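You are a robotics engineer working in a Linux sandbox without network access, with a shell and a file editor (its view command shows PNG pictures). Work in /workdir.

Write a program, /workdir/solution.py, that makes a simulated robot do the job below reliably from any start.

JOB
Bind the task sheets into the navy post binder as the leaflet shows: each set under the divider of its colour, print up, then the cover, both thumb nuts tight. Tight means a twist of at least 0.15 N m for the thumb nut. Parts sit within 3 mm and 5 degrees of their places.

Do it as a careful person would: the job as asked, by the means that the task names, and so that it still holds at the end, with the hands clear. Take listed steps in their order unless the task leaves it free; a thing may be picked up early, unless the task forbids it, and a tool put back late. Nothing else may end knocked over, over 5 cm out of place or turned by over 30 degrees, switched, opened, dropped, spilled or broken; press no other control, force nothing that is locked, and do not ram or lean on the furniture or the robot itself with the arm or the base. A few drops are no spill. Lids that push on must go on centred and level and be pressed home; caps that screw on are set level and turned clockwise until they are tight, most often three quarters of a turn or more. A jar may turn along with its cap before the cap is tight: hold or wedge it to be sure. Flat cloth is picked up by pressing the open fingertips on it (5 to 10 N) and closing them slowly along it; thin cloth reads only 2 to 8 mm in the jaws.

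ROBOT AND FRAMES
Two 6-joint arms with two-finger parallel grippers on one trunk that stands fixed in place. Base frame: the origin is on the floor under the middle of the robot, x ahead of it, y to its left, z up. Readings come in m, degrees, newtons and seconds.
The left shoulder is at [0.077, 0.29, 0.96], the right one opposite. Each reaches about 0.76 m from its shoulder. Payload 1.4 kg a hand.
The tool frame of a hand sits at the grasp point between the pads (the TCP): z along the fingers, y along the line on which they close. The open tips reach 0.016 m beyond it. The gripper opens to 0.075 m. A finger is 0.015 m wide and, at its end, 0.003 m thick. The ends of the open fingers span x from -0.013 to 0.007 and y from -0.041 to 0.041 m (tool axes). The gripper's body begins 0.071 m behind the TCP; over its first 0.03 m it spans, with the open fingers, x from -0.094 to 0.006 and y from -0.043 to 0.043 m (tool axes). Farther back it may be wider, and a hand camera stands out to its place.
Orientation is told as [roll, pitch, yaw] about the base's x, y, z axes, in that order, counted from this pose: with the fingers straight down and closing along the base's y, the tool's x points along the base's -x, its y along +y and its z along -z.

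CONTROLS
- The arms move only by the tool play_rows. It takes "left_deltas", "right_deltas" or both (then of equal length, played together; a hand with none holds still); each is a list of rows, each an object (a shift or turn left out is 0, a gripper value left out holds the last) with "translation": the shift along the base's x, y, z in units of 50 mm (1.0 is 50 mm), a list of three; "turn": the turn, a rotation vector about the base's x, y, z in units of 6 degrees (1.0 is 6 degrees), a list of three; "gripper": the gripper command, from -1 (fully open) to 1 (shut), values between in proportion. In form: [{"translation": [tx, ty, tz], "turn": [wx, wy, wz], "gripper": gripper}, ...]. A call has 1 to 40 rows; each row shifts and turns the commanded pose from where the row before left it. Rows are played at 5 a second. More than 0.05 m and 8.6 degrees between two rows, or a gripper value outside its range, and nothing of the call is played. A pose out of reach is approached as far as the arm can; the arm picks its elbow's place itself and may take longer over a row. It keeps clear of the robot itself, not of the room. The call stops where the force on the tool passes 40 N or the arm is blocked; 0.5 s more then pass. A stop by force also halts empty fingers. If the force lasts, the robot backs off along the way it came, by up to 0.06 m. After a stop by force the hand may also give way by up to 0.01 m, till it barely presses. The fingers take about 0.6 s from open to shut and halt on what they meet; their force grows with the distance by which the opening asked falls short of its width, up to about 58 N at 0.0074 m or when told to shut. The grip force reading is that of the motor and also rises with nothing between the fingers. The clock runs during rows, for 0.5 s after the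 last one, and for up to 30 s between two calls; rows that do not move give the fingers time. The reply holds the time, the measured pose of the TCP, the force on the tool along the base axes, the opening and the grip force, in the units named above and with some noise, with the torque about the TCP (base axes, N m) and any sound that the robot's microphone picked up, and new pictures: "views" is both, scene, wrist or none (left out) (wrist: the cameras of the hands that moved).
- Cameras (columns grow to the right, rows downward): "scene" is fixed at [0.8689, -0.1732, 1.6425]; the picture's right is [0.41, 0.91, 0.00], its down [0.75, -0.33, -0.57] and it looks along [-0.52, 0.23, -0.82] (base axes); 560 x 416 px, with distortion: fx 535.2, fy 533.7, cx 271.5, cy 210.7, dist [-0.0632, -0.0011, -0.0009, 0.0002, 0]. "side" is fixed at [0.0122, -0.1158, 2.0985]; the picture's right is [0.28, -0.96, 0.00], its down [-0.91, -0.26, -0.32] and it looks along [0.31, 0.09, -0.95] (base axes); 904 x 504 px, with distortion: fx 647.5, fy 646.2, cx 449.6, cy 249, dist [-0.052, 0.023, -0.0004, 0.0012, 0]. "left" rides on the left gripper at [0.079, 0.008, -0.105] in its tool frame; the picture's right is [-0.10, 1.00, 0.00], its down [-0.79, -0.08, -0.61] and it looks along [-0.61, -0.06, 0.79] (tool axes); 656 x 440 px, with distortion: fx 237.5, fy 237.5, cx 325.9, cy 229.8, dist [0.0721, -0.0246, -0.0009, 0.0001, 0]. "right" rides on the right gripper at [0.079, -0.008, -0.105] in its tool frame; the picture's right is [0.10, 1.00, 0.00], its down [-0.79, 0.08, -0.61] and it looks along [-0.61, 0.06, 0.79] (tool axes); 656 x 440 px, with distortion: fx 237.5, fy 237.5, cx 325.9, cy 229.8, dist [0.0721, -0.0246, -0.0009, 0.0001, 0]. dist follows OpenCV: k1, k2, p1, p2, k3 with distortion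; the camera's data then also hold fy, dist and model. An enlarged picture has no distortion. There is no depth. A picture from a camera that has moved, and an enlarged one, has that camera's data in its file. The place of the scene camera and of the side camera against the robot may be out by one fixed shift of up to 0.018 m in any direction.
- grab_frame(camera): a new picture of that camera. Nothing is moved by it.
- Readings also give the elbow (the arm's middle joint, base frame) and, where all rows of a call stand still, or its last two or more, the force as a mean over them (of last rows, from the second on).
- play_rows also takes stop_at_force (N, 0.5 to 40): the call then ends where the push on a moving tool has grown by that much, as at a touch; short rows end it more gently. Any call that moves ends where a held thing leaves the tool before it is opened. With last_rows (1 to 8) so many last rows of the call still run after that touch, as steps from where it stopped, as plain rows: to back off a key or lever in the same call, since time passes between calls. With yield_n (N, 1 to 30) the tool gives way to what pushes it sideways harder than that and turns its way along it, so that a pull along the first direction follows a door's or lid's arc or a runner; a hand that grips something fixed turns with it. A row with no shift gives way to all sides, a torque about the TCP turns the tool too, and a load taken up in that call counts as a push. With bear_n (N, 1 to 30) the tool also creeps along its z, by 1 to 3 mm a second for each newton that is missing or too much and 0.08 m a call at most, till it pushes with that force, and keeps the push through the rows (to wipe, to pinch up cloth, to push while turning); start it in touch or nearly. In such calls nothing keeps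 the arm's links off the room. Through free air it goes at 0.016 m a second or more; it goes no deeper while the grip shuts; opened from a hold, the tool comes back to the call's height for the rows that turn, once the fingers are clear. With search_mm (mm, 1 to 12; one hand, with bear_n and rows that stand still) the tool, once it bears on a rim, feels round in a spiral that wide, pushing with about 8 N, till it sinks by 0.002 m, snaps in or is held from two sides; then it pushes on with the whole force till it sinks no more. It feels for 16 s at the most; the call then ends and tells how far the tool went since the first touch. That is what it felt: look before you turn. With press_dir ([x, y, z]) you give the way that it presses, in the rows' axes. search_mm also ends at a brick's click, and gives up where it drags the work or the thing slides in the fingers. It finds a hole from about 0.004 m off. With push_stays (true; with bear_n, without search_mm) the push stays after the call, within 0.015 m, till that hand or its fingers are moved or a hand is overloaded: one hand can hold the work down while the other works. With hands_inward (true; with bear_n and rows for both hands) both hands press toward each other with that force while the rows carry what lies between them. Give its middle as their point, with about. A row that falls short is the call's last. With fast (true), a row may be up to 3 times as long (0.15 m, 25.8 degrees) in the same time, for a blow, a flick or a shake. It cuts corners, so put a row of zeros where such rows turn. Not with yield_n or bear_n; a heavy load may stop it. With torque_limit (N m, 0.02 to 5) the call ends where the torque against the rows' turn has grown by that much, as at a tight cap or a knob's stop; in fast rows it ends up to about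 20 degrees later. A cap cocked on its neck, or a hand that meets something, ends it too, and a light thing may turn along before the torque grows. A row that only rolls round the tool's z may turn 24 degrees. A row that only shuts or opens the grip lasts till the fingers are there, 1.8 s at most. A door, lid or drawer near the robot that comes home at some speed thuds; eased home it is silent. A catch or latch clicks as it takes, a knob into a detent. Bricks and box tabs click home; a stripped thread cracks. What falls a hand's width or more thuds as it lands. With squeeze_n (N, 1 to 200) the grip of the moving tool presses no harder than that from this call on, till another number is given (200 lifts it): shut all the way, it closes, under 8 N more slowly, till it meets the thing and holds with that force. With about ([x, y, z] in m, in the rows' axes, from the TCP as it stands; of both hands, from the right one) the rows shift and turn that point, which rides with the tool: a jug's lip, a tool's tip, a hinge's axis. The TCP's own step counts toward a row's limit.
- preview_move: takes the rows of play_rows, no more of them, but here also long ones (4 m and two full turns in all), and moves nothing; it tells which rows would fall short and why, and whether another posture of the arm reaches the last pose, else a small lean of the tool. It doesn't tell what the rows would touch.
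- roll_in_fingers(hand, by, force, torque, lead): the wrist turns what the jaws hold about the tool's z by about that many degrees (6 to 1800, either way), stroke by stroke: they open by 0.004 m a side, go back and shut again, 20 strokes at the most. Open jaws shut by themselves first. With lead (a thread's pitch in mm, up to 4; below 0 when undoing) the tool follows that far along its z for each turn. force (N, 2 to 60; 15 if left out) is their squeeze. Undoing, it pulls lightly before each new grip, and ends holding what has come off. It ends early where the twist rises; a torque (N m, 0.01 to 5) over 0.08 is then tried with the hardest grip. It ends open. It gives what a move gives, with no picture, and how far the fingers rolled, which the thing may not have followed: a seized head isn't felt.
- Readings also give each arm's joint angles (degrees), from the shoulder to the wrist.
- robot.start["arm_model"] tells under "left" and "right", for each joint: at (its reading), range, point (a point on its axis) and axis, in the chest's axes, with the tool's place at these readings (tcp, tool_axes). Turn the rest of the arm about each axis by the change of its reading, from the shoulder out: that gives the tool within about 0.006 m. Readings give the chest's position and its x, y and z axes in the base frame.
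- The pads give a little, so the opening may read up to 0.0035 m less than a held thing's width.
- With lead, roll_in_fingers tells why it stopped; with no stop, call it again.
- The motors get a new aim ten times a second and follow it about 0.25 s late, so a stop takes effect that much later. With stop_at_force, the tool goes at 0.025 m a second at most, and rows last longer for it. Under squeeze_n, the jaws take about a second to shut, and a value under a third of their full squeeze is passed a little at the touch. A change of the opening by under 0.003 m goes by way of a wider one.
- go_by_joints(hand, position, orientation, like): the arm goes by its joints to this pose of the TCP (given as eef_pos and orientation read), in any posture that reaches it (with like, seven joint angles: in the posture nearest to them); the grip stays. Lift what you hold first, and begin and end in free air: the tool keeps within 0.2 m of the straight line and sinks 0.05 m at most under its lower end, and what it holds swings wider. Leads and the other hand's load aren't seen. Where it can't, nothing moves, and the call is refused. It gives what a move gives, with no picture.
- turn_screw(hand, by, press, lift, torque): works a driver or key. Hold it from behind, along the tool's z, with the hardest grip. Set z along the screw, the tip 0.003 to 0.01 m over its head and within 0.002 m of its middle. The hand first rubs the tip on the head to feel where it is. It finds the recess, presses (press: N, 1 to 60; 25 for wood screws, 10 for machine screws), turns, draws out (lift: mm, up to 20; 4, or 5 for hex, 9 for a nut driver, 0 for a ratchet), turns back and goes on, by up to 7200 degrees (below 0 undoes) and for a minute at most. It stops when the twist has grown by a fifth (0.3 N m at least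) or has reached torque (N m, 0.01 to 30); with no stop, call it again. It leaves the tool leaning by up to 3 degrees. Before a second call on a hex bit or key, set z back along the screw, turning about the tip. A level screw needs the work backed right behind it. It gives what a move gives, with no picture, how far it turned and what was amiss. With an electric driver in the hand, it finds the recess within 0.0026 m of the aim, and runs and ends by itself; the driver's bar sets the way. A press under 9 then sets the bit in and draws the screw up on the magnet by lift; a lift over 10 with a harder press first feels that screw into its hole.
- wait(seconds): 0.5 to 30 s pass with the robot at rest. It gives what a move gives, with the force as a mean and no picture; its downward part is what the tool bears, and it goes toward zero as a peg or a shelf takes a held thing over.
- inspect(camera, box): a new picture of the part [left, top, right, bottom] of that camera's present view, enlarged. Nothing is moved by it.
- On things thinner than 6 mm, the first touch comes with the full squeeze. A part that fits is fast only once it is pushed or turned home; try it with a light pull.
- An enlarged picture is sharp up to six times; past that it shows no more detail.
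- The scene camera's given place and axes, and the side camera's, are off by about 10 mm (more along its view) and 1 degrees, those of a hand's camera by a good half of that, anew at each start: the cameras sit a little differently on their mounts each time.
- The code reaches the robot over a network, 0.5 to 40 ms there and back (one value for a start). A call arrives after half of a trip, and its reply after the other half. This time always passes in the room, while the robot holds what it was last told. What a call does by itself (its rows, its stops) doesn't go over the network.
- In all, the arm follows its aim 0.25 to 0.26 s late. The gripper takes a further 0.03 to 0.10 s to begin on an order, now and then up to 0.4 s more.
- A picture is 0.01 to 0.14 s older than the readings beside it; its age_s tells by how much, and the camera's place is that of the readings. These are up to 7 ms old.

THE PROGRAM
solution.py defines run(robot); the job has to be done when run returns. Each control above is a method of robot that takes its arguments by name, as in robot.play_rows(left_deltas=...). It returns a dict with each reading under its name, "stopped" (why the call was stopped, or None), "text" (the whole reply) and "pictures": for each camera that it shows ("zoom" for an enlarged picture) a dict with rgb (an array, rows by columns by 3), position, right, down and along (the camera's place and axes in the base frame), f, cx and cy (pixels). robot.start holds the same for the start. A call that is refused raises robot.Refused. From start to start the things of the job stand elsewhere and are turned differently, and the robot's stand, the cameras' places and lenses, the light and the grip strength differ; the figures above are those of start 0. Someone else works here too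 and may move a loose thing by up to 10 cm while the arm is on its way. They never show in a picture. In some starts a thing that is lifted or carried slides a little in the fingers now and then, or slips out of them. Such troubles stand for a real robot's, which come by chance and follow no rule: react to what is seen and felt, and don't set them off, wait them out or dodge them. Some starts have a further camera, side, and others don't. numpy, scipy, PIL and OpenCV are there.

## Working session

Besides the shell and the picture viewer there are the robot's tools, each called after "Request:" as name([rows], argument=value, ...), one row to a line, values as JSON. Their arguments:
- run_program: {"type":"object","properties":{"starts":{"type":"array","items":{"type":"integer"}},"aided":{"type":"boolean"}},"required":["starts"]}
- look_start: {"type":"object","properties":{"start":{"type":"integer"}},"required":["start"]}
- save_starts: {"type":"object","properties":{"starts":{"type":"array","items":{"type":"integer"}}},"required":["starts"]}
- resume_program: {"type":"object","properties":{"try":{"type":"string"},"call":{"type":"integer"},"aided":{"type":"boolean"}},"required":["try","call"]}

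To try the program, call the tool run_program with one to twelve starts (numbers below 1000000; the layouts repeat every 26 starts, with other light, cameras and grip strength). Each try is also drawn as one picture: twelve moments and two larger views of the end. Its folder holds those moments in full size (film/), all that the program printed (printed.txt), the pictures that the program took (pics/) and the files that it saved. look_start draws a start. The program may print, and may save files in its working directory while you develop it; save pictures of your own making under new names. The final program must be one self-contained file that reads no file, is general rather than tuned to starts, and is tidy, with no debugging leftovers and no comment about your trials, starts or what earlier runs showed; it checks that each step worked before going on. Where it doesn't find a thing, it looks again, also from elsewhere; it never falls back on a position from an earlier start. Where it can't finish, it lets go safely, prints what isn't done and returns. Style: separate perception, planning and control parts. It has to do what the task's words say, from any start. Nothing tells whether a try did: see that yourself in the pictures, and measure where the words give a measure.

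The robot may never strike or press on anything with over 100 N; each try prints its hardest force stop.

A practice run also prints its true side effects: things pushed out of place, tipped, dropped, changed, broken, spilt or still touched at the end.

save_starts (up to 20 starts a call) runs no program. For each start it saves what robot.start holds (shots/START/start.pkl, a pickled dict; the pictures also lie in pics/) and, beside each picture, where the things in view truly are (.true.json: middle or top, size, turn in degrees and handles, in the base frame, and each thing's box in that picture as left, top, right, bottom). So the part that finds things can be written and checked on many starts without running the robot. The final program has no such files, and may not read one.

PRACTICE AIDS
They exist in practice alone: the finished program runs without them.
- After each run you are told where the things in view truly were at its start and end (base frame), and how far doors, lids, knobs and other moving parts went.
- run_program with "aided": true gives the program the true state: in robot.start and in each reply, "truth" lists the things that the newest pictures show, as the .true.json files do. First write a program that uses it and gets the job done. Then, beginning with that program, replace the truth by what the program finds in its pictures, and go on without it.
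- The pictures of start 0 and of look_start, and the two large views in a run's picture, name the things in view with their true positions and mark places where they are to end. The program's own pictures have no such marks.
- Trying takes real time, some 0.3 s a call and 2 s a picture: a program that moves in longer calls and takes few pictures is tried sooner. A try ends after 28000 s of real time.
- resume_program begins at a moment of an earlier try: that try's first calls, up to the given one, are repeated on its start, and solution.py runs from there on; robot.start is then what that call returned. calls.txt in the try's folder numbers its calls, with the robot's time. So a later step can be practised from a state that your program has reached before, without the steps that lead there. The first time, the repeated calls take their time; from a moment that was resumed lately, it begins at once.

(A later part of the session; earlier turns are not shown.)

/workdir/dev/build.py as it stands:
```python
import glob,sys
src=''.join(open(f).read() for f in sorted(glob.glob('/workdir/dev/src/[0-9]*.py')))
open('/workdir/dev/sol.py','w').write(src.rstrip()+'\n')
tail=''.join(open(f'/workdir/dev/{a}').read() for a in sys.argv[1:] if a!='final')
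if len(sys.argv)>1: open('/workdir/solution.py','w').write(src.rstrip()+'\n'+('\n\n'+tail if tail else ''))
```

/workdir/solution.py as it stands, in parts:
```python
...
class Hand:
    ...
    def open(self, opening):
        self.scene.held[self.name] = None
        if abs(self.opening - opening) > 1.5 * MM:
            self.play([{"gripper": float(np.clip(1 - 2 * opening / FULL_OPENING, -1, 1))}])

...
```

```bash
cd /workdir/dev && cat src/70_job.py
```

```text
# =============================================================================================
# The job
# =============================================================================================

REST = {"left": upright(0.32, 0.60, 1.03, tilt=30 * DEG), "right": upright(0.30, -0.44, 1.03, tilt=30 * DEG)}
TIGHTENING = 0.23   # N m at which a stroke ends; the job asks for 0.15


class Job:
    def __init__(self, robot):
        self.scene = Scene(robot.start)
        self.belief = self.scene.belief
        self.eyes = Eyes(robot, self.scene)
        self.hands = {name: Hand(robot, self.scene, name) for name in HANDS}
        self.left, self.right = self.hands["left"], self.hands["right"]
        self.misses = 0       # how often in a row a sheet has missed the posts
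        self.tight = set()    # posts whose nut is tight

    def do(self):
        self.persist(self.survey)
        self.persist(self.clear_way)
        for sheet in SHEETS:
            self.persist(self.bind_sheet, sheet, tries=6)
        self.rest(self.right)
        for post in (1, 0):
            self.persist(self.fasten, post, tries=6)
        self.persist(self.fasten, 1)

    def persist(self, step, *arguments, tries=3):
        for self.scene.setbacks in range(tries):
            try:
                return step(*arguments)
            except Trouble as trouble:
                if self.scene.setbacks == tries - 1:
                    raise
                print(f"Trying again: {trouble}.")
                self.back_off()

    def back_off(self):
        for hand in self.hands.values():
            if hand.room().clearance(hand.room().here) < TRANSIT_CLEARANCE:
                if not self.scene.held[hand.name]:
                    hand.open(hand.opening + 0.012)
                with suppress(Trouble):
                    hand.rise(0.04)

    def undone(self):
        return ([f"the {sheet.name} is not bound" for sheet in SHEETS[self.scene.bound:]]
                + [f"the nut of post {post + 1} is not tight" for post in (0, 1) if post not in self.tight])

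    def finish(self):
        for hand in self.hands.values():
            for step in (self.let_go, lambda hand: hand.rise(0.05), self.rest):
                with suppress(Trouble, self.eyes.robot.Refused):
                    step(hand)

    def let_go(self, hand):
        """Put what a hand carries down on the desk."""
        name = self.scene.held[hand.name]
        if name in self.scene.nuts:
            self.set_down_nut(hand)
        elif name:
            pose = laying_pose(self.scene, hand.name)
            hand.go_to(shift(0, 0, 0.04) @ pose)
            hand.slide(pose, speed=0.04)
            hand.open(SHEET_OPENING)
            self.belief.hang(name, None, spread(0.02, 10 * DEG))
            hand.slide(shift(*-0.05 * unit(pose[:3, 2] * [1, 1, 0])) @ pose, speed=0.04)

    # ----- looking -----

    def rest(self, hand):
        if np.linalg.norm((hand.pose - REST[hand.name])[:3, 3]) > 0.02:
            hand.go_to(REST[hand.name])

    def look_at(self, hand, point, **options):
        """Bring a hand's camera to bear on a point, and tell if that could be done."""
        for joints in itertools.islice(viewpoints(self.scene, hand.name, point, **options), 3):
            try:
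                path = hand.room().route(joints)
            except Trouble:
                continue
            hand.travel(joints, path)
            return True
        return False

    def find(self, hand, name):
        """Look for the sorter or the binder: from here, where the fixed cameras see it, then along the desk."""
        see = self.eyes.find_sorter if name == "sorter" else self.eyes.find_binder
        if see(hand.name):
            return
        side = 1 if hand is self.left else -1
        for yaw, y in ((0, 0.2), (30, 0.4), (-30, 0.0), (15, 0.3)):
            hint = self.eyes.hint(name)
            point = np.array([0.42, side * y, DESK_Z]) if hint is None else hint
            if self.look_at(hand, point, distance=0.34, yaws=(yaw, yaw / 2, 0, -yaw)) and see(hand.name):
                return
        raise Trouble(f"the {name} is not to be found")

    def see_binder(self, *details):
        """Measure the binder with the left camera; if it is not where it was, find it and return False."""
        if self.eyes.binder("left", self.eyes.look("left", *details)):
            return True
        self.find(self.left, "binder")
        return False

    def survey(self):
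        scene, eyes = self.scene, self.eyes
        for hand in HANDS:
            eyes.fingers(hand)
        self.find(self.left, "sorter")
        scene.clutter = scene.pose("sorter")[1, 3] + 0.04
        self.find(self.left, "binder")
        spans = []
        for yaw in (-40, 40):
            self.look_at(self.left, (scene.pose("binder") @ PLATE_MIDDLE)[:3, 3], yaws=(yaw, yaw / 2, 0))
            pictures = eyes.look("left", eyes.round_posts(0.02))
            if not eyes.binder("left", pictures):
                raise Trouble("the binder is not where it was")
            eyes.sorter("left", pictures[:1])
            spans.append(eyes.desk("left", pictures[0]))
            fronts, backs = ([span[i] for span in spans if span[i] is not None] for i in (0, 1))
            scene.front = max(fronts, default=scene.pose("sorter")[0, 3] + SORTER_BASE[0][0] - 0.03)
            scene.back = min(backs, default=scene.pose("sorter")[0, 3] + SORTER_BASE[1][0] + 0.03)
            list(eyes.find_nuts("left", pictures[0], tries=2))
        eyes.fingers("left")
        for yaw in (0, 40):
            self.look_at(self.right, scene.pose("sorter")[:3, 3] + [0, -0.05, 0.1], yaws=(yaw, yaw / 2, 0))
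            if not eyes.sorter("right", eyes.look("right")):
                self.find(self.right, "sorter")
        eyes.fingers("right")

    # ----- the binder -----

    def clear_way(self):
        """Put a nut aside that would lie under the right hand while that lays sheets."""
        scene = self.scene
        if not any(scene.held.values()) and (name := nut_in_the_way(scene)) and (pick := nut_pick(scene, name)):
            self.rest(self.hands[OTHER[pick[0]]])
            if not self.pick_nut(self.hands[pick[0]], name, pick[1]):
                scene.nuts.remove(name)
        for hand in self.hands.values():
            self.let_go(hand)

    def turn_binder(self):
        """Take the binder by a post and slide it to where the right hand can lay sheets into it."""
        hand, scene = self.left, self.scene
        if scene.held["right"]:
            self.right.travel(waiting_pose(scene))
        else:
            self.rest(self.right)
        way = binder_way(scene)
        while way:
            grasp, steps = post_stroke(scene, way)
            if grasp is None:
                raise Trouble("the binder's posts are out of reach")
            hand.open(POST_OPENING)
            hand.go_to(shift(0, 0, 0.07) @ scene.pose("binder") @ grasp)
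            for height in (0.035, 0.0):
                if not self.see_binder():
                    return
                hand.slide(shift(0, 0, height) @ scene.pose("binder") @ grasp)
            hand.settle(scene.pose("binder") @ grasp, within=1 * MM)
            if not hand.shut(2 * MM, 6.5 * MM):
                hand.open(POST_OPENING)
                hand.rise(0.07)
                self.find(hand, "binder")
                raise Trouble("the fingers missed the post")
            held = inverse(PLATE_MIDDLE) @ grasp
            stopped = hand.try_slide(*[shift(0, 0, 1.5 * MM) @ middle @ held for middle in way[:steps]], speed=0.1)
            binder = hand.pose @ inverse(grasp)
            self.belief.place("binder", on_desk(*binder[:2, 3], yaw_of(binder)), lying(0.008, 6 * DEG))
            hand.open(POST_OPENING)
            hand.rise(0.07)
            self.look_at(hand, (scene.pose("binder") @ PLATE_MIDDLE)[:3, 3])
            if not self.see_binder() or stopped:
                return
            way = way[steps:]

    def see_binder_afresh(self):
        """Doubt what has been learnt of the left arm and the binder, and measure both anew from two sides."""
        scene = self.scene
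        self.right.travel(waiting_pose(scene))
        self.belief.loosen("left offset", JOINT_OFFSET / 2)
        for yaw in (40, -40):
            self.look_at(self.left, (scene.pose("binder") @ PLATE_MIDDLE)[:3, 3], yaws=(yaw, yaw / 2, 0))
            self.find(self.left, "binder")

    def watch_posts(self):
        """See to it that the binder suits the right hand and that the left camera looks at its posts."""
        scene = self.scene
        for _ in range(6):
            if not binder_suits(scene):
                self.turn_binder()
                continue
            posts = move(scene.pose("binder"), [0.02, 0.01, 0.03])
            if np.linalg.norm(move(self.eyes.place_of("left"), 0.3 * GAZE) - posts) < 0.025:
                return
            if self.look_at(self.left, posts, distance=0.3):
                self.see_binder(self.eyes.round_posts())
        raise Trouble("the binder does not get to a place where it can be filled")

    # ----- the sheets -----

    def bind_sheet(self, sheet):
        scene, index = self.scene, SHEETS.index(sheet)
        if scene.bound == index and sheet not in scene.filed and sheet.name not in scene.held.values():
            self.recover_sheet(sheet)
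        if sheet in scene.filed:
            self.watch_posts()
            self.take_sheet(sheet)
        if scene.bound == index:
            self.present_sheet(sheet)
            self.thread(sheet)
            self.release_sheet(sheet)
        self.flatten(sheet)

    def take_sheet(self, sheet):
        hand, scene = self.right, self.scene
        grasp = filing_grasp(sheet)
        hand.open(SHEET_OPENING)
        hand.go_to(shift(0, 0, 0.055) @ scene.pose(sheet.name) @ grasp)
        pictures = self.eyes.look("right")
        if not self.eyes.sorter("right", pictures):
            self.find(hand, "sorter")
            raise Trouble("the sorter is not where it was")
        self.eyes.sheet("right", sheet, pictures, share=0.6)
        hand.slide(shift(0, 0, 0.03) @ scene.pose(sheet.name) @ grasp)
        hand.slide(scene.pose(sheet.name) @ grasp)
        hand.settle(scene.pose(sheet.name) @ grasp, within=1.5 * MM)
        if not hand.shut(sheet.thickness - 1.7 * MM, sheet.thickness + 1.5 * MM):
            scene.filed.remove(sheet)
            raise Trouble(f"the fingers missed the {sheet.name}")
        hand.carry(sheet.name, spread((2 * MM, 2 * MM, 1 * MM), 2 * DEG))
        scene.filed.remove(sheet)
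        hand.slide(*sheet_exit(scene, "right"), speed=0.09)

    def present_sheet(self, sheet):
        """Bring the carried sheet under the left camera and see how it sits; if it sits badly, take it anew."""
        hand, scene = self.right, self.scene
        if self.misses > 1 and scene.held["right"]:
            self.misses = 0
            self.see_binder_afresh()
        for _ in range(4):
            if scene.held["left"]:
                self.hand_over(sheet, self.left)
            self.watch_posts()
            if grasp_suits(scene, sheet):
                hand.go_to(scene.pose("binder") @ over_posts(0.065, 0.035) @ scene.pose("right", sheet.name))
                pictures = self.see_sheet(sheet, 7 * MM, back=0.035)
                if not self.eyes.binder("left", pictures):
                    hand.travel(waiting_pose(scene))
                    self.find(self.left, "binder")
                    continue
            if grasp_suits(scene, sheet):
                return
            self.hand_over(sheet, hand)
        raise Trouble(f"the {sheet.name} does not get over the posts")

    def see_sheet(self, sheet, slide=0.7 * MM, back=0.0):
        pictures = self.eyes.look("left", self.eyes.round_posts(back))
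        if not self.eyes.carried_sheet("left", sheet, pictures, slide):
            raise Trouble(f"the {sheet.name} is not seen in the hand")
        return pictures

    def hole_miss(self, sheet):
        """Where the lower rims of a sheet's holes are from the posts' tips, in the binder's axes."""
        holes = move(self.scene.pose(sheet.name, "binder"), POSTS - [0, 0, sheet.thickness / 2])
        return holes - POSTS - [0, 0, POST_TOP]

    def steer(self, sheet, height, gain=1.0):
        """Move the carried sheet's holes toward a place so high over the posts' tips."""
        aim = self.scene.pose("binder") @ over_posts(POST_TOP + sheet.thickness / 2 + height)
        self.right.slide(between(self.right.pose, aim @ self.scene.pose("right", sheet.name), gain))

    def thread(self, sheet):
        """Lower the carried sheet in small steps until both posts are through its holes."""
        self.steer(sheet, 0.010)
        self.see_sheet(sheet)
        pressed = 0
        for _ in range(26):
            miss = self.hole_miss(sheet)
            aside, height = np.linalg.norm(miss[:, :2], axis=1).max(), miss[:, 2].mean()
            if height < -5.5 * MM or pressed > 9:
                break
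            sink = height > 4 * MM or aside < 0.9 * MM or height < -2 * MM
            pressed += bool(sink and height < 1.5 * MM)
            self.steer(sheet, height - 3 * MM * sink, gain=0.75)
        self.see_sheet(sheet)
        miss = self.hole_miss(sheet)
        if miss[:, 2].max() > -2.5 * MM or np.abs(miss[:, :2]).max() > 4 * MM:
            self.misses += 1
            self.right.rise(0.012 + 0.003 * pressed)
            self.belief.loosen("binder", spread((3 * MM, 3 * MM, 0), (0, 0, 2 * DEG)))
            raise Trouble(f"the {sheet.name} does not go onto the posts")
        self.misses = 0

    def release_sheet(self, sheet):
        hand, scene = self.right, self.scene
        hand.open(sheet.thickness + 0.008)
        self.belief.place(sheet.name, bound_pose(scene.bound), spread(1 * MM, 1 * DEG), "binder")
        self.belief.loosen("binder", spread((2 * MM, 2 * MM, 0), (0, 0, 1 * DEG)))
        scene.bound += 1
        hand.slide(shift(*scene.pose("binder")[:3, :3] @ [0.05, 0, 0.004]) @ hand.pose, speed=0.04)
        hand.rise(0.03)

    def flatten(self, sheet):
        """See that the last sheet lies flat on the posts, and nudge it off their ledges if it hangs."""
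        nudges = itertools.cycle(stack_nudges(sheet))
        for attempt in range(7):
            self.watch_posts()
            hang = self.eyes.top_sheet("left", self.eyes.look("left", self.eyes.round_posts()))
            if hang is None:
                self.find(self.left, "binder")
            elif hang < min(2.0 + 0.3 * attempt, 3.0) * MM:
                return
            else:
                self.nudge_stack(*next(nudges))
                self.belief.slacken(sheet.name, hinge_step(SHEETS.index(sheet), hang))
        raise Trouble(f"the {sheet.name} does not lie flat on the posts")

    def nudge_stack(self, start, end):
        """Push with the left fingertips from one point to another, in the binder's frame."""
        hand, binder = self.left, self.scene.pose("binder")
< truncated lines 325-388 >
...False

    def prop_sheet(self, sheet):
        """Pinch a sheet that lies flat between a hole and its short edge, and draw its spine onto the posts' tips."""
        hand, scene, eyes = self.left, self.scene, self.eyes
        grasp, steps = pinch_stroke(scene, sheet, prop_way(scene, sheet))
        if grasp is None:
            raise Trouble(f"the {sheet.name} lies out of reach")

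        def tool(height):
            return face_up(scene.pose(sheet.name)) @ shift(0, 0, height) @ grasp

        hole = POSTS[int(grasp[1, 3] > 0)]
        self.rest(self.right)
        hand.open(pinch_width(sheet) + 0.007)
        hand.go_to(tool(0.04))
        for height in (0.012, 0.003):
            around = move(face_up(scene.pose(sheet.name)), hole + grid([-0.02, 0.02], [-0.02, 0.02], [0, 0.02]))
            if not eyes.fallen("left", sheet, around):
                raise Trouble(f"the {sheet.name} is not where it was")
            hand.slide(tool(height))
        hand.settle(tool(0.002), move(inverse(grasp), hole), within=0.4 * MM, tries=6)
        hand.slide(tool(-0.005), speed=0.02)
        if not hand.shut(pinch_width(sheet) - 3 * MM, pinch_width(sheet) + 2 * MM, PINCH_SQUEEZE):
            raise Trouble(f"the fingertip missed the hole of the {sheet.name}")
        way = prop_way(scene, sheet)
        hand.try_slide(*[pose @ grasp for pose in way[:steps]], speed=0.05)
        holes = (hand.pose @ inverse(grasp))[:3, 3]
        rests = DESK_Z + POST_TOP + 0.006 if steps >= len(way) else scene.support(holes)
        hand.try_slide(shift(0, 0, rests + sheet.thickness - holes[2]) @ hand.pose, speed=0.03)
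        hand.open(FULL_OPENING)
        self.belief.place(sheet.name, hand.pose @ inverse(grasp), spread(0.02, 10 * DEG))
        hand.rise(0.04)

    def take_hold(self, hand, sheet, grasp):
        if not hand.shut(sheet.thickness - 1.7 * MM, sheet.thickness + 1.5 * MM):
            raise Trouble(f"the fingers missed the {sheet.name}")
        self.belief.place(sheet.name, inverse(grasp), spread((4 * MM, 4 * MM, 1 * MM), 2 * DEG), hand.name)
        self.scene.held[hand.name] = sheet.name

    def lift_sheet(self, sheet, pick):
        """Get a finger under an edge of a fallen sheet, hinge the sheet up into the jaws and lift it."""
        hand, scene = self.hands[pick.hand], self.scene
        self.rest(self.hands[OTHER[pick.hand]])
        hand.open(pick.opening)
        hand.go_to(scene.pose(sheet.name) @ pick.beside)
        if not self.eyes.fallen(hand.name, sheet):
            raise Trouble(f"the {sheet.name} is not where it was")
        lies = scene.pose(sheet.name)
        hand.settle(lies @ between(pick.beside, pick.under, 0.45), within=1 * MM)
        hand.slide(lies @ pick.under, speed=0.04)
        hand.settle(lies @ pick.under, within=1.5 * MM, tries=2)
        hand.shut(squeeze=20)
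        scene.fallen = []
        hand.slide(lies @ pick.raised, speed=0.04)
        self.take_hold(hand, sheet, pick.grasp)
        hand.slide(*sheet_exit(scene, hand.name))

    def hand_over(self, sheet, giver):
        scene, taker = self.scene, self.hands[OTHER[giver.name]]
        pose, grasp = meeting(scene, sheet, giver.name, taker_grasps(sheet, taker.name))
        self.rest(taker)
        taker.open(HANDOVER_OPENING)
        giver.go_to(pose @ scene.pose(giver.name, sheet.name))
        if self.look_at(taker, (scene.pose(sheet.name) @ sheet.middle)[:3, 3], distance=0.25):
            self.eyes.carried_sheet(taker.name, sheet, self.eyes.look(taker.name), 6 * MM)
        taker.go_to(scene.pose(sheet.name) @ grasp @ shift(0, 0, -0.07))
        taker.slide(scene.pose(sheet.name) @ grasp)
        taker.settle(scene.pose(sheet.name) @ grasp, within=1.5 * MM)
        self.take_hold(taker, sheet, grasp)
        giver.open(HANDOVER_OPENING)
        giver.slide(giver.pose @ shift(0, 0, -0.05))

    # ----- the nuts -----

    def fasten(self, post):
        scene = self.scene
        if post not in scene.screwed:
            name = scene.held["left"] or self.fetch_nut()
            self.seat_nut(name, post)
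        self.tight.discard(post)
        self.tighten(post)
        self.tight.add(post)

    def nut_places(self):
        """Where and from which side to look for a nut: as seen before, as the fixed cameras suggest, along the desk."""
        scene, eyes, sides = self.scene, self.eyes, (0, -60, 60)
        known = sorted((scene.pose(name)[:3, 3] for name in scene.loose_nuts()), key=lambda point: point[0] - point[1])
        yield from itertools.product(known, sides[:1])
        for hand in self.hands.values():
            self.rest(hand)
        spots = [spot for camera in eyes.fixed for spot in eyes.nut_spots(camera, eyes.look(camera)[0])]
        hints = [point for score, point in sorted(spots, key=lambda spot: -spot[0])[:3] if score > 0.7]
        yield from ((point, side) for side in sides for point in hints)
        for side, y in itertools.product(sides[:2], scene.pose("sorter")[1, 3] + np.array([0.17, -0.2, 0.35, 0.0, 0.6])):
            yield np.array([(scene.front + scene.back) / 2, y, DESK_Z]), side

    def find_nut(self):
        """A loose nut that has just been seen, the hand that is to take it, and its grasp."""
        scene, eyes = self.scene, self.eyes
        for point, side in self.nut_places():
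            for hand in (self.left, self.right)[::1 if point[1] > -0.1 else -1]:
                self.rest(self.hands[OTHER[hand.name]])
                if self.look_at(hand, point, distance=0.25, yaws=side + np.array([0, -25, 25, -50, 50])):
                    break
            for name in scene.loose_nuts():
                if np.linalg.norm((scene.pose(name)[:3, 3] - point)[:2]) < 0.03:
                    scene.nuts.remove(name)
            pictures = eyes.look(hand.name)
            eyes.sorter(hand.name, pictures)
            for name in eyes.find_nuts(hand.name, pictures[0], near=point):
                if pick := nut_pick(scene, name):
                    return name, self.hands[pick[0]], pick[1]
        raise Trouble("no loose thumb nut is to be found within reach")

    def fetch_nut(self):
        """Get a nut into the left hand, if need be by way of a place where that hand can take it squarely."""
        scene = self.scene
        for _ in range(6):
            if scene.held["right"]:
                self.set_down_nut(self.right)
            name, hand, grasp = self.find_nut()
            self.rest(self.hands[OTHER[hand.name]])
            if not self.pick_nut(hand, name, grasp):
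                continue
            seen = self.see_held_nut(hand, self.eyes.look(hand.name, self.eyes.round_nut(name)))
            if seen and hand is self.left and fit_to_screw(scene.pose("left", name)):
                return name
            self.set_down_nut(hand)
        raise Trouble("a thumb nut cannot be picked up")

    def pick_nut(self, hand, name, grasp):
        """Returns False if the nut does not lie as was thought."""
        scene, eyes = self.scene, self.eyes
        hand.open(NUT_OPENING)
        hand.go_to(scene.pose(name) @ grasp @ shift(0, 0, -NUT_APPROACH))
        for back in (0.018, 0.0):
            if not eyes.nut(hand.name, name):
                hand.rise(0.03)
                return False
            hand.slide(scene.pose(name) @ grasp @ shift(0, 0, -back))
        hand.settle(scene.pose(name) @ grasp, within=1 * MM)
        if not hand.shut(0.019, 0.026):
            raise Trouble("the fingers missed the thumb nut")
        self.belief.place(name, inverse(grasp), spread(2 * MM, (4 * DEG, 4 * DEG, 0)), hand.name)
        scene.held[hand.name] = name
        hand.rise(0.04)
        return True

    def see_held_nut(self, hand, pictures):
        name = self.scene.held[hand.name]
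        for sigma in (1.0, 4.0):
            self.belief.loosen(name, sigma * spread(1 * MM, (1.5 * DEG, 1.5 * DEG, 0)))
            if self.eyes.nut(hand.name, name, pictures):
                return True
        return False

    def set_down_nut(self, hand):
        scene, name = self.scene, self.scene.held[hand.name]
        place = nut_stop(scene, hand.name, name)
        hand.go_to(shift(0, 0, 0.04) @ place @ scene.pose(hand.name, name))
        self.see_held_nut(hand, self.eyes.look(hand.name))
        hand.slide(shift(0, 0, 0.006) @ place @ scene.pose(hand.name, name))
        hand.slide(shift(0, 0, -0.003) @ place @ scene.pose(hand.name, name), speed=0.03)
        hand.open(NUT_OPENING)
        self.belief.hang(name, None, spread(0.006, (3 * DEG, 3 * DEG, 0)))
        hand.slide(hand.pose @ shift(0, 0, -NUT_APPROACH))

    def nut_miss(self, name, post):
        """Where a nut's foot is from a post's tip, in the binder's axes."""
        return move(self.scene.pose(name, "binder"), [0, 0, -NUT_HEIGHT / 2]) - POSTS[post] - [0, 0, POST_TOP]

    def seat_nut(self, name, post):
        """Lower the carried nut onto a post and give it a first turn."""
        hand, scene, eyes = self.left, self.scene, self.eyes
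        angles = nut_stroke(scene, name, scene.pose("binder") @ nut_on_post(post, 0), scene.pose("left", name), 160 * DEG)

        def tool(height, aside=0.0):
            nut = scene.pose("binder") @ nut_on_post(post, height) @ turn(0, 0, angles[0])
            pose = nut @ scene.pose("left", name)
            return shift(*-aside * unit(pose[:3, 0] * [1, 1, 0])) @ pose

        def seated():
            pictures = eyes.look("left", eyes.round_nut(name))
            self.belief.loosen("binder", spread((1.5 * MM, 1.5 * MM, 0), (0, 0, 1 * DEG)))
            self.belief.loosen("left play", JOINT_PLAY / 2)
            seen = self.see_held_nut(hand, pictures) and eyes.binder("left", pictures)
            miss = self.nut_miss(name, post) if seen else np.ones(3)
            return miss[2] < -1.7 * MM and np.linalg.norm(miss[:2]) < 2 * MM

        hand.go_to(tool(0.04, 0.008))
        for _ in range(4):
            hand.slide(tool(0.022, 0.008))
            around = grid([-0.018, 0.018], [-0.018, 0.018], [-0.018, 0.032])
            pictures = eyes.look("left", move(scene.pose("binder") @ nut_on_post(post, 0), around))
            if not (self.see_held_nut(hand, pictures) and fit_to_screw(scene.pose("left", name))):
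                self.set_down_nut(hand)
                raise Trouble("the thumb nut does not sit well in the hand")
            if not (eyes.binder("left", pictures) and eyes.posts("left", pictures)):
                self.find(hand, "binder")
                raise Trouble("the post is not where it was")
            hand.slide(tool(0.008))
            pressed = 0
            for _ in range(20):
                miss = self.nut_miss(name, post)
                aside, height = np.linalg.norm(miss[:2]), miss[2]
                if height < -2.8 * MM or pressed > 3:
                    break
                sink = height > 4 * MM or aside < 0.7 * MM or height < -1 * MM
                pressed += bool(sink and height < 1 * MM)
                hand.slide(between(hand.pose, tool(height - 3 * MM * sink), 0.75))
            if seated():
                scene.screwed[post] = name
                return self.stroke(post, angles, scene.pose(name)[:3, 3], press=2 * MM)
            hand.rise(0.015)
        raise Trouble("the thumb nut does not go onto its post")

    def stroke(self, post, angles, home, press=0.0):
        """Turn the gripped nut about its own axis and let it go. Returns the angle at which it got tight, or None."""
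        hand, name = self.left, self.scene.screwed[post]
        axis, start = self.scene.pose(name)[:3, 3], hand.pose
        place = nut_on_post(post, self.nut_miss(name, post)[2])
        drift = np.clip(home - axis, -5 * MM, 5 * MM) * [1, 1, 0] - [0, 0, press]
        poses = [shift(*axis + share * drift) @ turn(0, 0, angle - angles[0]) @ shift(*-axis) @ start
                 for share, angle in zip(np.linspace(0, 1, len(angles)), angles)]
        try:
            stopped = hand.try_slide(*poses[1:], speed=0.3, torque_limit=TIGHTENING)
        finally:
            self.belief.place(name, place, spread((0.3 * MM, 0.3 * MM, 1 * MM), (1 * DEG, 1 * DEG, 0)), "binder")
            self.belief.loosen("binder", spread((3 * MM, 3 * MM, 0), (0, 0, 5 * DEG)))
            hand.open(STROKE_OPENING)
        if stopped and "torque" not in stopped:
            raise Trouble(f"the left hand was {stopped}")
        return (np.pi / 4 - yaw_of(hand.pose @ inverse(start))) % (2 * np.pi) - np.pi / 4 if stopped else None

    def tighten(self, post):
        """Turn a nut stroke by stroke until it is down on the cover and stops a fresh stroke at once."""
        hand, scene = self.left, self.scene
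        name = scene.screwed[post]
        home = scene.pose(name)[:3, 3]
        hand.open(STROKE_OPENING)

        def tool(angle):
            return shift(*scene.pose(name)[:3, 3]) @ nut_grasp(angle, STROKE_TILT)

        for _ in range(24):
            angles = nut_stroke(scene, name, shift(*scene.pose(name)[:3, 3]), nut_grasp(0, STROKE_TILT), 200 * DEG)
            angle = np.mean(angles) + wrap(yaw_of(hand.pose @ FINGERS_DOWN) - np.mean(angles))
            if np.linalg.norm((hand.pose - tool(angle))[:3, 3]) < 0.015:
                hand.slide(*map(tool, np.linspace(angle, angles[0], 12)[1:]), speed=0.3)
            else:
                hand.rise(0.03)
                hand.go_to(shift(0, 0, 0.035) @ tool(angles[0]))
                self.see_screwed_nut(post)
                hand.slide(tool(angles[0]))
            self.see_screwed_nut(post)
            hand.settle(tool(angles[0]), within=1.2 * MM)
            if not hand.shut(0.019, 0.026):
                raise Trouble("the fingers missed the thumb nut")
            turned = self.stroke(post, angles, home)
            if turned is not None and turned < 35 * DEG:
                self.see_screwed_nut(post)
                if self.nut_miss(name, post)[2] + POST_TOP - POST_COLLAR - stack_top(scene.bound) > 2.8 * MM:
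                    raise Trouble("the thumb nut sticks above the cover")
                return hand.rise(0.05)
        raise Trouble("the thumb nut does not get tight")

    def see_screwed_nut(self, post):
        scene, name = self.scene, self.scene.screwed[post]
        pictures = self.eyes.look("left")
        if not self.eyes.binder("left", pictures):
            self.left.rise(0.05)
            self.find(self.left, "binder")
            raise Trouble("the binder is not where it was")
        if not (self.eyes.nut("left", name, pictures) or self.eyes.nut("left", name)):
            del scene.screwed[post]
            self.belief.hang(name, None, spread(0.01, 10 * DEG))
            raise Trouble("the thumb nut is not on its post")


def run(robot):
    job = Job(robot)
    try:
        job.do()
    except (Trouble, robot.Refused) as trouble:
        print(f"Stopped: {trouble}.")
    job.finish()
    print("Not done: " + "; ".join(job.undone()) + "." if job.undone() else "The binder is complete.")
```

```bash
cd /workdir/dev && cat src/45_eyes.py && cat hook.py
```

```text
class Eyes:
    """Takes pictures and brings what they show into the belief."""

    def __init__(self, robot, scene):
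        self.robot, self.scene, self.belief = robot, scene, scene.belief
        self.fixed = [camera for camera in robot.start["pictures"] if camera not in HANDS]
        self.wood = {camera: desk_tint(Picture(data), self.place_of(camera))
                     for camera, data in robot.start["pictures"].items()}

    def place_of(self, camera):
        return self.scene.pose(f"{camera} camera")

    def look(self, camera, *details):
        """A picture, followed by an enlargement for each set of points in the base frame that is in view."""
        reply = self.robot.grab_frame(camera=camera)
        if "left_eef_pos" in reply:
            self.belief.take_readings(reply)
        wide = Picture(reply["pictures"][camera], self.wood[camera])
        return [wide] + [zoom for points in details for zoom in self.enlarge(camera, wide, points)]

    def enlarge(self, camera, wide, points):
        """A list with an enlargement round some points, empty if they are out of view."""
        seen = move(inverse(self.place_of(camera)), points)
        pixels = wide.project(seen)
        middle, half = (pixels.max(0) + pixels.min(0)) / 2, (pixels.max(0) - pixels.min(0)) / 2
        if seen[:, 2].min() < 0.02 or not wide.contains(middle, 0):
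            return []
        half = wide.size / 2 * np.clip((2 * half / wide.size).max(), 1 / 6, 0.8)
        middle = np.clip(middle, half, wide.size - half)
        box = np.rint(np.r_[middle - half, middle + half]).astype(int).tolist()
        return [Picture(self.robot.inspect(camera=camera, box=box)["pictures"]["zoom"], self.wood[camera])]

    def round_posts(self, back=0.0):
        """The region to enlarge for the posts' tips and the holes of a sheet that is held so far back."""
        return move(self.scene.pose("binder"), grid([-0.022, 0.02 + back], [-0.052, 0.052], [0.02, 0.045 + back / 2]))

    def round_nut(self, name):
        return self.scene.pose(name)[:3, 3] + grid(*[[-0.022, 0.022]] * 3)

    def screen(self, camera, without=(), margin=0.0):
        scene, back = self.scene, inverse(self.place_of(camera))
        solids = scene.solids(without=("desk", "room", *without)) + [(np.eye(4), BEAM)]
        solids += [(scene.pose(name), box) for name in scene.held.values()
                   if name and name not in without for box in scene.boxes(name)]
        centres, radii = map(np.concatenate, zip(*(scene.balls(h, camera=h != camera, load=False) for h in HANDS)))
        return Screen([(back @ pose, (low - margin, high + margin)) for pose, (low, high) in solids],
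                      move(back, centres), radii + 2 * MM)

    # ----- things where they are expected -----

    def fit(self, camera, name, shape, pictures, without=()):
        guess, doubt = self.scene.pose(name, f"{camera} camera"), 2 * self.belief.doubt(name, f"{camera} camera")
        screen = Screen([]) if name == camera else self.screen(camera, (name, *without))
        fit = fit_shape(pictures[:1], shape, guess, doubt, screen)
        if len(pictures) > 1:
            if fit.share > 0.6 and fit.count > 80:
                guess, doubt = fit.pose, np.linalg.inv(np.linalg.inv(doubt) + fit.information / 16)
            fit = fit_shape(pictures, shape, guess, doubt, screen)
        return fit

    def measure(self, camera, name, shape, pictures, without=(), share=0.6, count=40):
        """Fit a thing where it is expected, and tell if it is there."""
        fit = self.fit(camera, name, shape, pictures, without)
        seen = fit.share >= share and fit.count >= count
        if seen:
            self.belief.observe(name, f"{camera} camera", fit.pose, fit.information)
        return seen

    def fingers(self, hand):
        """Learn from the open fingers how the camera sits on its hand."""
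        tips = move(self.scene.pose(hand), grid([-0.025, 0.015], [-0.055, 0.055], [-0.015, 0.025]))
        return self.measure(hand, hand, finger_shape(self.belief.opening[hand]), self.look(hand, tips), share=0.75)

    def sorter(self, hand, pictures):
        sheets = self.scene.filed
        return self.measure(hand, "sorter", sorter_shape(sheets), pictures, [s.name for s in sheets], 0.55, 100)

    def sheet(self, hand, sheet, pictures, share=0.75):
        return self.measure(hand, sheet.name, sheet_shape(sheet), pictures, share=share, count=80)

    def carried_sheet(self, hand, sheet, pictures, slide):
        """Measure the sheet in the other hand, which may have slid by about so much, or by far more."""
        scene, holder = self.scene, OTHER[hand]
        self.belief.loosen(sheet.name, spread((slide, slide, 0.7 * MM), (0.5 * DEG, 0.5 * DEG, slide / 0.08)))
        if self.sheet(hand, sheet, pictures):
            return True
        pose = scene.pose(sheet.name)
        pad = shift(*move(scene.pose(holder, sheet.name), [0, 0, TIP_Z / 2]))
        slides = grid(*[np.arange(-0.048, 0.05, 0.012)] * 2, np.arange(-40, 41, 8) * DEG)
        middles = [pose @ pad @ shift(x, y, 0) @ turn(0, 0, yaw) @ inverse(pad) @ sheet.middle for x, y, yaw in slides]
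        _, middle = search_paint(pictures[0], self.place_of(hand), self.screen(hand, [sheet.name]), sheet_paint(sheet),
                                 middles, spread((5 * MM, 5 * MM, 2 * MM), (0.5 * DEG, 0.5 * DEG, 3 * DEG)))[0]
        self.belief.place(sheet.name, inverse(scene.pose(holder)) @ middle @ inverse(sheet.middle),
                          spread(5 * MM, 2.5 * DEG), holder)
        if self.sheet(hand, sheet, pictures):
            return True
        self.belief.place(sheet.name, inverse(scene.pose(holder)) @ pose, spread(5 * MM, 2.5 * DEG), holder)
        return False

    def fallen(self, hand, sheet, *details):
        self.belief.loosen(sheet.name, spread(2 * MM, 1 * DEG))
        shape = sheet_shape(sheet, creases=1, holes=2)
        return self.measure(hand, sheet.name, shape, self.look(hand, *details), share=0.6, count=80)

    def top_sheet(self, hand, pictures):
        """How far up the posts the last sheet hangs, or None if it is not seen on them."""
        belief, index = self.belief, self.scene.bound - 1
        name, before, ways = SHEETS[index].name, belief.saved(), []
        for hang in (THREAD_FOOT - POST_COLLAR - stack_top(index), 0.0):
            belief.place(name, bound_pose(index, hang), ON_POSTS, "binder")
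            belief.slacken(name, hinge_step(index, 1.5 * MM))
            if (self.measure(hand, name, bound_shape(index, hang), pictures, ["binder"], share=0.7, count=70)
                    and self.measure(hand, "binder", binder_shape(index + 1), pictures, share=0.55)):
                shapes = {name: bound_shape(index, hang), "binder": binder_shape(index + 1, plate=False)}
                merit = sum(self.fit(hand, *part, pictures, ["binder"]).strength for part in shapes.items())
                ways.append((merit - 0.03 * (hang > 0), belief.saved()))
            belief.restore(before)
        if not ways:
            return None
        belief.restore(max(ways, key=lambda way: way[0])[1])
        return (self.scene.pose(name, "binder") - bound_pose(index))[2, 3]

    def binder(self, hand, pictures, posts=True):
        """Measure the binder by way of its top sheet, then by its plate and posts unless the cover hides them."""
        index = self.scene.bound - 1
        if index >= 0:
            name, shape = SHEETS[index].name, bound_shape(index)
            self.belief.loosen(name, spread((0.2 * MM, 0.2 * MM, 0), (0, 0, 0.1 * DEG)))
            self.belief.slacken(name, hinge_step(index, 0.5 * MM))
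            if index == len(SHEETS) - 1:
                return self.measure(hand, name, shape, pictures, ["binder"], count=70)
            self.measure(hand, name, shape, pictures, ["binder"], share=0.8, count=150)
        return self.measure(hand, "binder", binder_shape(index + 1, posts=posts), pictures, count=80)

    def posts(self, hand, pictures):
        return self.measure(hand, "binder", binder_shape(self.scene.bound, plate=False), pictures, count=25)

    def nut(self, hand, name, pictures=None):
        pictures = pictures or self.look(hand, self.round_nut(name))
        return self.measure(hand, name, nut_shape, pictures, share=0.68, count=50)

    # ----- things anywhere on the desk -----

    def spot(self, camera, name, picture):
        """The sorter, the binder or a fallen sheet by its colours: scores and poses of its middle, the best first."""
        scene, sigmas, rounds = self.scene, spread((0.015, 0.012, 0), (0, 0, 8 * DEG)), 6
        if name == "sorter":
            paint, without = sorter_paint(scene.filed), [sheet.name for sheet in scene.filed]
            poses = desk_poses(np.arange(0.28, 0.62, 0.03), np.arange(-0.4, 0.3, 0.02), np.arange(-24, 25, 12))
        elif name == "binder":
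            paint, without = binder_paint(scene.bound), list(scene.screwed.values())
            poses = desk_poses(np.arange(0.24, 0.64, 0.04), np.arange(-0.3, 0.7, 0.04), np.arange(0, 360, 20))
        else:
            paint, without = sheet_paint(SHEET_NAMED[name]), ["binder", "sorter"]
            poses = desk_poses(np.arange(scene.front + 0.03, scene.back - 0.04, 0.03), np.arange(-0.5, 0.7, 0.03),
                               np.arange(0, 180, 20)) + [scene.pose("sorter") @ pose for pose in poses_at_sorter()]
            sigmas, rounds = spread(0.014, (9 * DEG, 9 * DEG, 8 * DEG)), 24
        return search_paint(picture, self.place_of(camera), self.screen(camera, (name, *without)), paint,
                            poses, sigmas, rounds)

    def hint(self, name):
        """Where the fixed cameras see the middle of the sorter, the binder or a fallen sheet, or None."""
        score, pose = max((self.spot(camera, name, self.look(camera)[0])[0] for camera in self.fixed),
                          key=lambda pair: pair[0])
        return pose[:3, 3] if score > (0.12 if name in SHEET_NAMED else 0.25) else None

    def settle_on(self, hand, name, pose):
        """Start a thing afresh at a pose that a hand's camera has just seen roughly."""
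        seen = inverse(self.place_of(hand)) @ pose
        self.belief.place(name, pose, lying(0.05, 15 * DEG))
        self.belief.observe(name, f"{hand} camera", seen, np.diag(spread(0.012, 5 * DEG) ** -2.0))

    def find_sorter(self, hand):
        pictures = self.look(hand)
        score, pose = self.spot(hand, "sorter", pictures[0])[0]
        if score < 0.3:
            return False
        self.settle_on(hand, "sorter", pose)
        for sheet in self.scene.filed:
            if not self.scene.knows(sheet.name):
                self.belief.place(sheet.name, sheet.in_sorter, IN_SLOT, "sorter")
        return self.sorter(hand, pictures)

    def find_binder(self, hand):
        """Find the plate, then see at which of its two long edges the posts stand."""
        pictures, scene = self.look(hand), self.scene
        score, pose = self.spot(hand, "binder", pictures[0])[0]
        if score < 0.3:
            return False
        ways = []
        for side in (0, np.pi):
            self.settle_on(hand, "binder", pose @ turn(0, 0, side) @ inverse(PLATE_MIDDLE))
            if self.binder(hand, pictures, posts=False):
                zooms = self.enlarge(hand, pictures[0], self.round_posts())
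                fits = [self.fit(hand, "binder", binder_shape(scene.bound, plate=False), zooms or pictures)]
                fits += [self.fit(hand, name, nut_shape, zooms or pictures) for name in scene.screwed.values()]
                ways.append((max(fit.strength * (fit.count > 20) for fit in fits), scene.pose("binder"), zooms))
        ways.sort(key=lambda way: -way[0])
        if not ways or ways[0][0] < max([0.5] + [way[0] + 0.2 for way in ways[1:]]):
            return False
        self.settle_on(hand, "binder", ways[0][1])
        return self.binder(hand, pictures + ways[0][2])

    def find_fallen(self, hand, sheet, last):
        """Find the outline of a sheet that has fallen from a given pose, then see which way round it lies."""
        pictures, camera = self.look(hand), self.place_of(hand)
        screen = self.screen(hand, [sheet.name, "binder", "sorter"])
        fits = [(score, fit_shape(pictures, outline_shape(sheet), inverse(camera) @ middle,
                                  np.diag(spread(8 * MM, 4 * DEG) ** 2), screen))
                for score, middle in self.spot(hand, sheet.name, pictures[0])[:5] if score > 0.1]
        fits = [(fit.strength + score / 2, fit) for score, fit in fits if fit.share > 0.7 and fit.count > 130]
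        if not fits:
            return False
        middle, ways = max(fits, key=lambda pair: pair[0])[1].pose, []
        for side in (0, np.pi):
            pose = middle @ turn(0, 0, side) @ inverse(sheet.middle)
            zooms = self.enlarge(hand, pictures[0], move(camera @ pose, grid([-0.02, 0.02], [-0.06, 0.06], [0])))
            holes = fit_shape(zooms or pictures, hole_shape(sheet), pose, np.diag(spread(1.5 * MM, 0.5 * DEG) ** 2), screen)
            for way in (pose, pose @ turn(np.pi, 0, 0)):
                fit = fit_shape(pictures + zooms * int(holes.strength > 0.5), sheet_shape(sheet, creases=1, holes=2), way,
                                np.diag(spread(2 * MM, 1 * DEG) ** 2), screen)
                merit = ((holes.strength if holes.count > 20 else 0.75) + 2 * bool(sheet.tab) * fit.strength
                         + 0.4 * print_sign(pictures[0], sheet, way, screen)
                         + 0.05 * np.trace(inverse(last)[:3, :3] @ (camera @ way)[:3, :3]))
                ways.append((merit, fit))
        fit = max(ways, key=lambda pair: pair[0])[1]
        self.belief.place(sheet.name, camera @ fit.pose, spread(0.03, 10 * DEG))
        self.belief.observe(sheet.name, f"{hand} camera", fit.pose, fit.information)
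        self.scene.fallen = [sheet]
        return True

    def nut_spots(self, camera, picture, near=None):
        """Where a picture shows what may be a nut that is not known yet."""
        scene = self.scene
        spots = spot_nuts(picture, self.place_of(camera), self.screen(camera, ["binder"], -2 * MM),
                          ((scene.front - 0.03, -0.55), (scene.back + 0.015, 0.7)), near)
        known = [scene.pose(name)[:3, 3] for name in scene.nuts]
        apart = 0.02 if camera in HANDS else 0.045
        return [(score, point) for score, point in spots
                if score > 0.52 and all(np.linalg.norm((point - other)[:2]) > apart for other in known)]

    def find_nuts(self, hand, wide, tries=3, near=None):
        """Take up to so many close looks at what may be nuts. Notes those that are, and yields their names."""
        spots = self.nut_spots(hand, wide, near)
        if near is not None:
            spots.sort(key=lambda spot: 4 * min(0.06, np.linalg.norm((spot[1] - near)[:2])) - spot[0])
        for _, point in spots[:tries]:
            camera, screen = self.place_of(hand), self.screen(hand, ["binder", "sorter"])
            pictures = self.enlarge(hand, wide, point + grid(*[[-0.022, 0.022]] * 3)) or [wide]
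            share, fit = fit_loose_nut(pictures, camera, screen, point, self.scene.support(point))
            if share > 0.7:
                names = (f"thumb nut {i}" for i in itertools.count(1))
                name = next(name for name in names if name not in self.scene.nuts)
                self.belief.place(name, camera @ fit.pose, spread(0.015, (10 * DEG, 10 * DEG, 0)))
                self.belief.observe(name, f"{hand} camera", fit.pose, fit.information)
                self.scene.nuts.append(name)
                yield name

    def desk(self, hand, picture):
        middle = self.scene.pose("sorter")[0, 3]
        return desk_span(picture, self.place_of(hand), self.screen(hand, margin=0.012), middle)


# ---- development only ----
import sys, os, pickle, time
np.set_printoptions(linewidth=200, suppress=True, precision=2)
def fmt(T): s = to_step(T); return np.r_[s[:3] * 1e3, s[3:] / DEG].round(1)
LOG = dict(n=0, truth={}, calls=0, clock=0.0, depth=0)
_print = print
def say(*a):
    with open('log.txt', 'a') as f: _print(f"{LOG['calls']:4d} {LOG['clock']:6.1f} " + ' ' * LOG['depth'], *a, file=f)
def print(*a): _print(*a); say('PRINT', *a)
def overlay(pic, shape, pose, screen):
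    im = (255 * (pic.rgb[..., ::-1] / 255.) ** (1 / 1.3)).astype(np.uint8).copy()
    p = Probe(pic, shape, pose, screen, 6)
    if p.count:
        f, s = p.nearest(np.zeros(p.count), 1.2)
        for u, ff, ss in zip(p.pixels, f, s):
            cv2.circle(im, tuple((u * 16).astype(int)), 9, (0, 255, 0) if abs(ff) < 1.2 and ss > 0.06 else (0, 0, 255), -1, cv2.LINE_AA, 4)
    return im
_fit, _measure = fit_shape, Eyes.measure
def fit_shape(pictures, shape, guess, cov, screen, *a, **k):
    f = _fit(pictures, shape, guess, cov, screen, *a, **k); LOG['last'] = (pictures, shape, guess, cov, screen, f); LOG.setdefault('first', (guess, cov)); return f
def pack(pictures): return [dict(rgb=p.rgb.astype(np.uint8), f=p.focal[0], fy=p.focal[1], cx=p.centre[0], cy=p.centre[1], dist=p.distortion) for p in pictures]
def state_of(scene):
    return (scene.__dict__ | {'belief': None, 'filed': [s.name for s in scene.filed], 'fallen': [s.name for s in scene.fallen]}, scene.belief.__dict__ | {'arms': None})
def measure(self, hand, name, *a, **k):
    LOG.pop('first', None); before = self.scene.pose(name, hand + ' camera'); state = pickle.dumps(state_of(self.scene))
    seen = _measure(self, hand, name, *a, **k); pictures, shape, guess, cov, screen, f = LOG['last']; n = LOG['n'] = LOG['n'] + 1
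    say(f'm{n} {hand} {name}: {bool(seen)} {f.share:.2f} {f.strength:.2f} {f.count} d', fmt(inverse(before) @ f.pose))
    os.makedirs('m', exist_ok=True)
    cv2.imwrite(f'm/{n}.jpg', np.hstack([np.pad(overlay(p, shape, f.pose, screen), ((0, 80), (0, 0), (0, 0)))[:440] for p in pictures]), [1, 85])
    if not seen or KEEP_ALL:
        pickle.dump(dict(hand=hand, name=name, pics=pack(pictures), wood=pictures[0].wood, guess=LOG['first'][0], cov=LOG['first'][1], screen=(screen.boxes, screen.centres, screen.radii), pose=f.pose, seen=seen, share=f.share, state=state), open(f'm/{n}.pkl', 'wb'))
    return seen
Eyes.measure = measure
KEEP_ALL = False
LIMIT = 1500
class Spy:
    def __init__(s, robot): s.robot = robot; s.start = robot.start; s.Refused = robot.Refused; s.note(robot.start)
    def note(s, r):
        LOG['clock'] = r.get('clock', LOG['clock']); LOG['reply'] = r if 'left_eef_pos' in r else LOG.get('reply')
        for t in r.get('truth') or []: LOG['truth'].setdefault(t['name'], []).append(t)
    def __getattr__(s, k):
        def call(**a):
            r = getattr(s.robot, k)(**a); LOG['calls'] += 1; s.note(r)
            if LOG['clock'] > LIMIT: raise RuntimeError('limit')
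            if r.get('stopped'): say('STOP', k, r['stopped'][:200])
            if r.get('sound'): say('SOUND', r['sound'])
            return r
        return call
def short(x): return (x.hand, fmt(x.grasp).tolist(), round(x.opening, 3)) if isinstance(x, Pick) else tuple(map(short, x)) if isinstance(x, tuple) else round(float(x), 3) if isinstance(x, float) else 'pic' if isinstance(x, Picture) else getattr(x, 'name', None) or (np.round(x, 3).tolist() if isinstance(x, np.ndarray) and x.size <= 3 else '.' if isinstance(x, (np.ndarray, list)) else x)
def trace(cls, name, after=None):
    f = getattr(cls, name)
    def g(self, *a, **k):
        say('>', name, *map(short, a)); LOG['depth'] += 1
        try:
            r = f(self, *a, **k)
            if r is not None or after: say('=', short(r), after(self, *a) if after else '')
            return r
        except Trouble as t: say('!', t); raise
        finally: LOG['depth'] -= 1
    g.__name__ = name; setattr(cls, name, g)
for _n in [n for n in vars(Job) if not n.startswith('_') and n not in 'do persist rest undone hole_miss nut_miss steer see_binder see_held_nut see_sheet see_screwed_nut'.split()]: trace(Job, _n)
for _n in 'find_sorter find_binder hint top_sheet'.split(): trace(Eyes, _n)
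_find_nuts = Eyes.find_nuts
def find_nuts(self, *a, **k):
    for n in _find_nuts(self, *a, **k): say('found', n, fmt(self.scene.pose(n))[:3], 'tilt', round(np.arccos(self.scene.pose(n)[2, 2]) / DEG)); yield n
Eyes.find_nuts = find_nuts
trace(Eyes, 'desk')
def true_now(name): t = LOG['truth'].get(name, [{}])[-1]; return [t.get(k) for k in ('centre', 'yaw', 'tilt')]
trace(Eyes, 'find_fallen', lambda e, h, s, _: f"{fmt(e.scene.pose(s.name) @ s.middle)} true {true_now(s.name)}")
_spot = Eyes.spot
def spot(self, camera, name, picture):
    r = _spot(self, camera, name, picture); say('spot', camera, name, round(r[0][0], 2), fmt(r[0][1]))
    if name in SHEET_NAMED:
        os.makedirs('m', exist_ok=True); pickle.dump(dict(camera=camera, name=name, pic=pack([picture])[0], wood=picture.wood, state=pickle.dumps(state_of(self.scene)), true=true_now(name), got=r[0]), open(f"m/spot{LOG['calls']}.pkl", 'wb'))
    return r
Eyes.spot = spot
trace(Hand, 'shut', lambda h, *a: f'{h.name} {h.opening * 1e3:.1f} F {h.force:.0f}')
_hole_miss, _nut_miss = Job.hole_miss, Job.nut_miss
def hole_miss(self, sheet): m = _hole_miss(self, sheet); say('holes', (m * 1e3).round(1).tolist(), 'F', LOG['reply']['right_ft_force']); return m
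def nut_miss(self, name, post): m = _nut_miss(self, name, post); say('nut', (m * 1e3).round(1), 'F', LOG['reply']['left_ft_force'], 'T', LOG['reply']['left_wrist_torque']); return m
Job.hole_miss, Job.nut_miss = hole_miss, nut_miss
def snapshot(job, name):
    os.makedirs('snap', exist_ok=True)
    if not os.path.exists('snap/start.pkl'): pickle.dump(dict(job.eyes.robot.start), open('snap/start.pkl', 'wb'))
    pickle.dump((*state_of(job.scene), job.eyes.wood, {h: x.command for h, x in job.hands.items()}, LOG['calls'], LOG['n'], {k: v for k, v in job.__dict__.items() if k not in 'scene belief eyes hands left right'.split()}), open(f"snap/{LOG['calls']}.pkl", 'wb')); say('snap', name)
def restore(robot, folder, call):
    sc, b, wood, hands, LOG['calls'], LOG['n'], more = pickle.load(open(f'{folder}/snap/{call}.pkl', 'rb')); now = robot.start; robot.start = pickle.load(open(f'{folder}/snap/start.pkl', 'rb')); job = Job(robot)
    job.belief.__dict__.update({k: v for k, v in b.items() if k != 'arms'}); job.scene.__dict__.update({k: v for k, v in sc.items() if k != 'belief'}); job.scene.filed = [s for s in SHEETS if s.name in sc['filed']]; job.scene.fallen = [s for s in SHEETS if s.name in sc.get('fallen', ())]; job.eyes.wood = wood; job.__dict__.update(more)
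    for h, c in hands.items(): job.hands[h].command = c
    if 'left_eef_pos' in now: job.belief.take_readings(now)
    return job
def snapping(cls, name):
    f = getattr(cls, name)
    def g(self, *a, **k): snapshot(self, name); return f(self, *a, **k)
    g.__name__ = name; setattr(cls, name, g)
for _n in 'bind_sheet fasten tighten seat_nut finish find_sheet prop_sheet lift_sheet hand_over'.split(): snapping(Job, _n)
_run = run
def run(robot):
    try: _run(Spy(robot))
    except Exception:
        import traceback; say(traceback.format_exc()); _print(traceback.format_exc().splitlines()[-1])
    _print('calls', LOG['calls'], 'clock', LOG['clock'])
```

```bash
cd /workdir/dev && cp -r src src_v8 && python3 build.py hook.py && python3 -c "import ast;ast.parse(open('/workdir/solution.py').read())"
```

```text
(no output)
```

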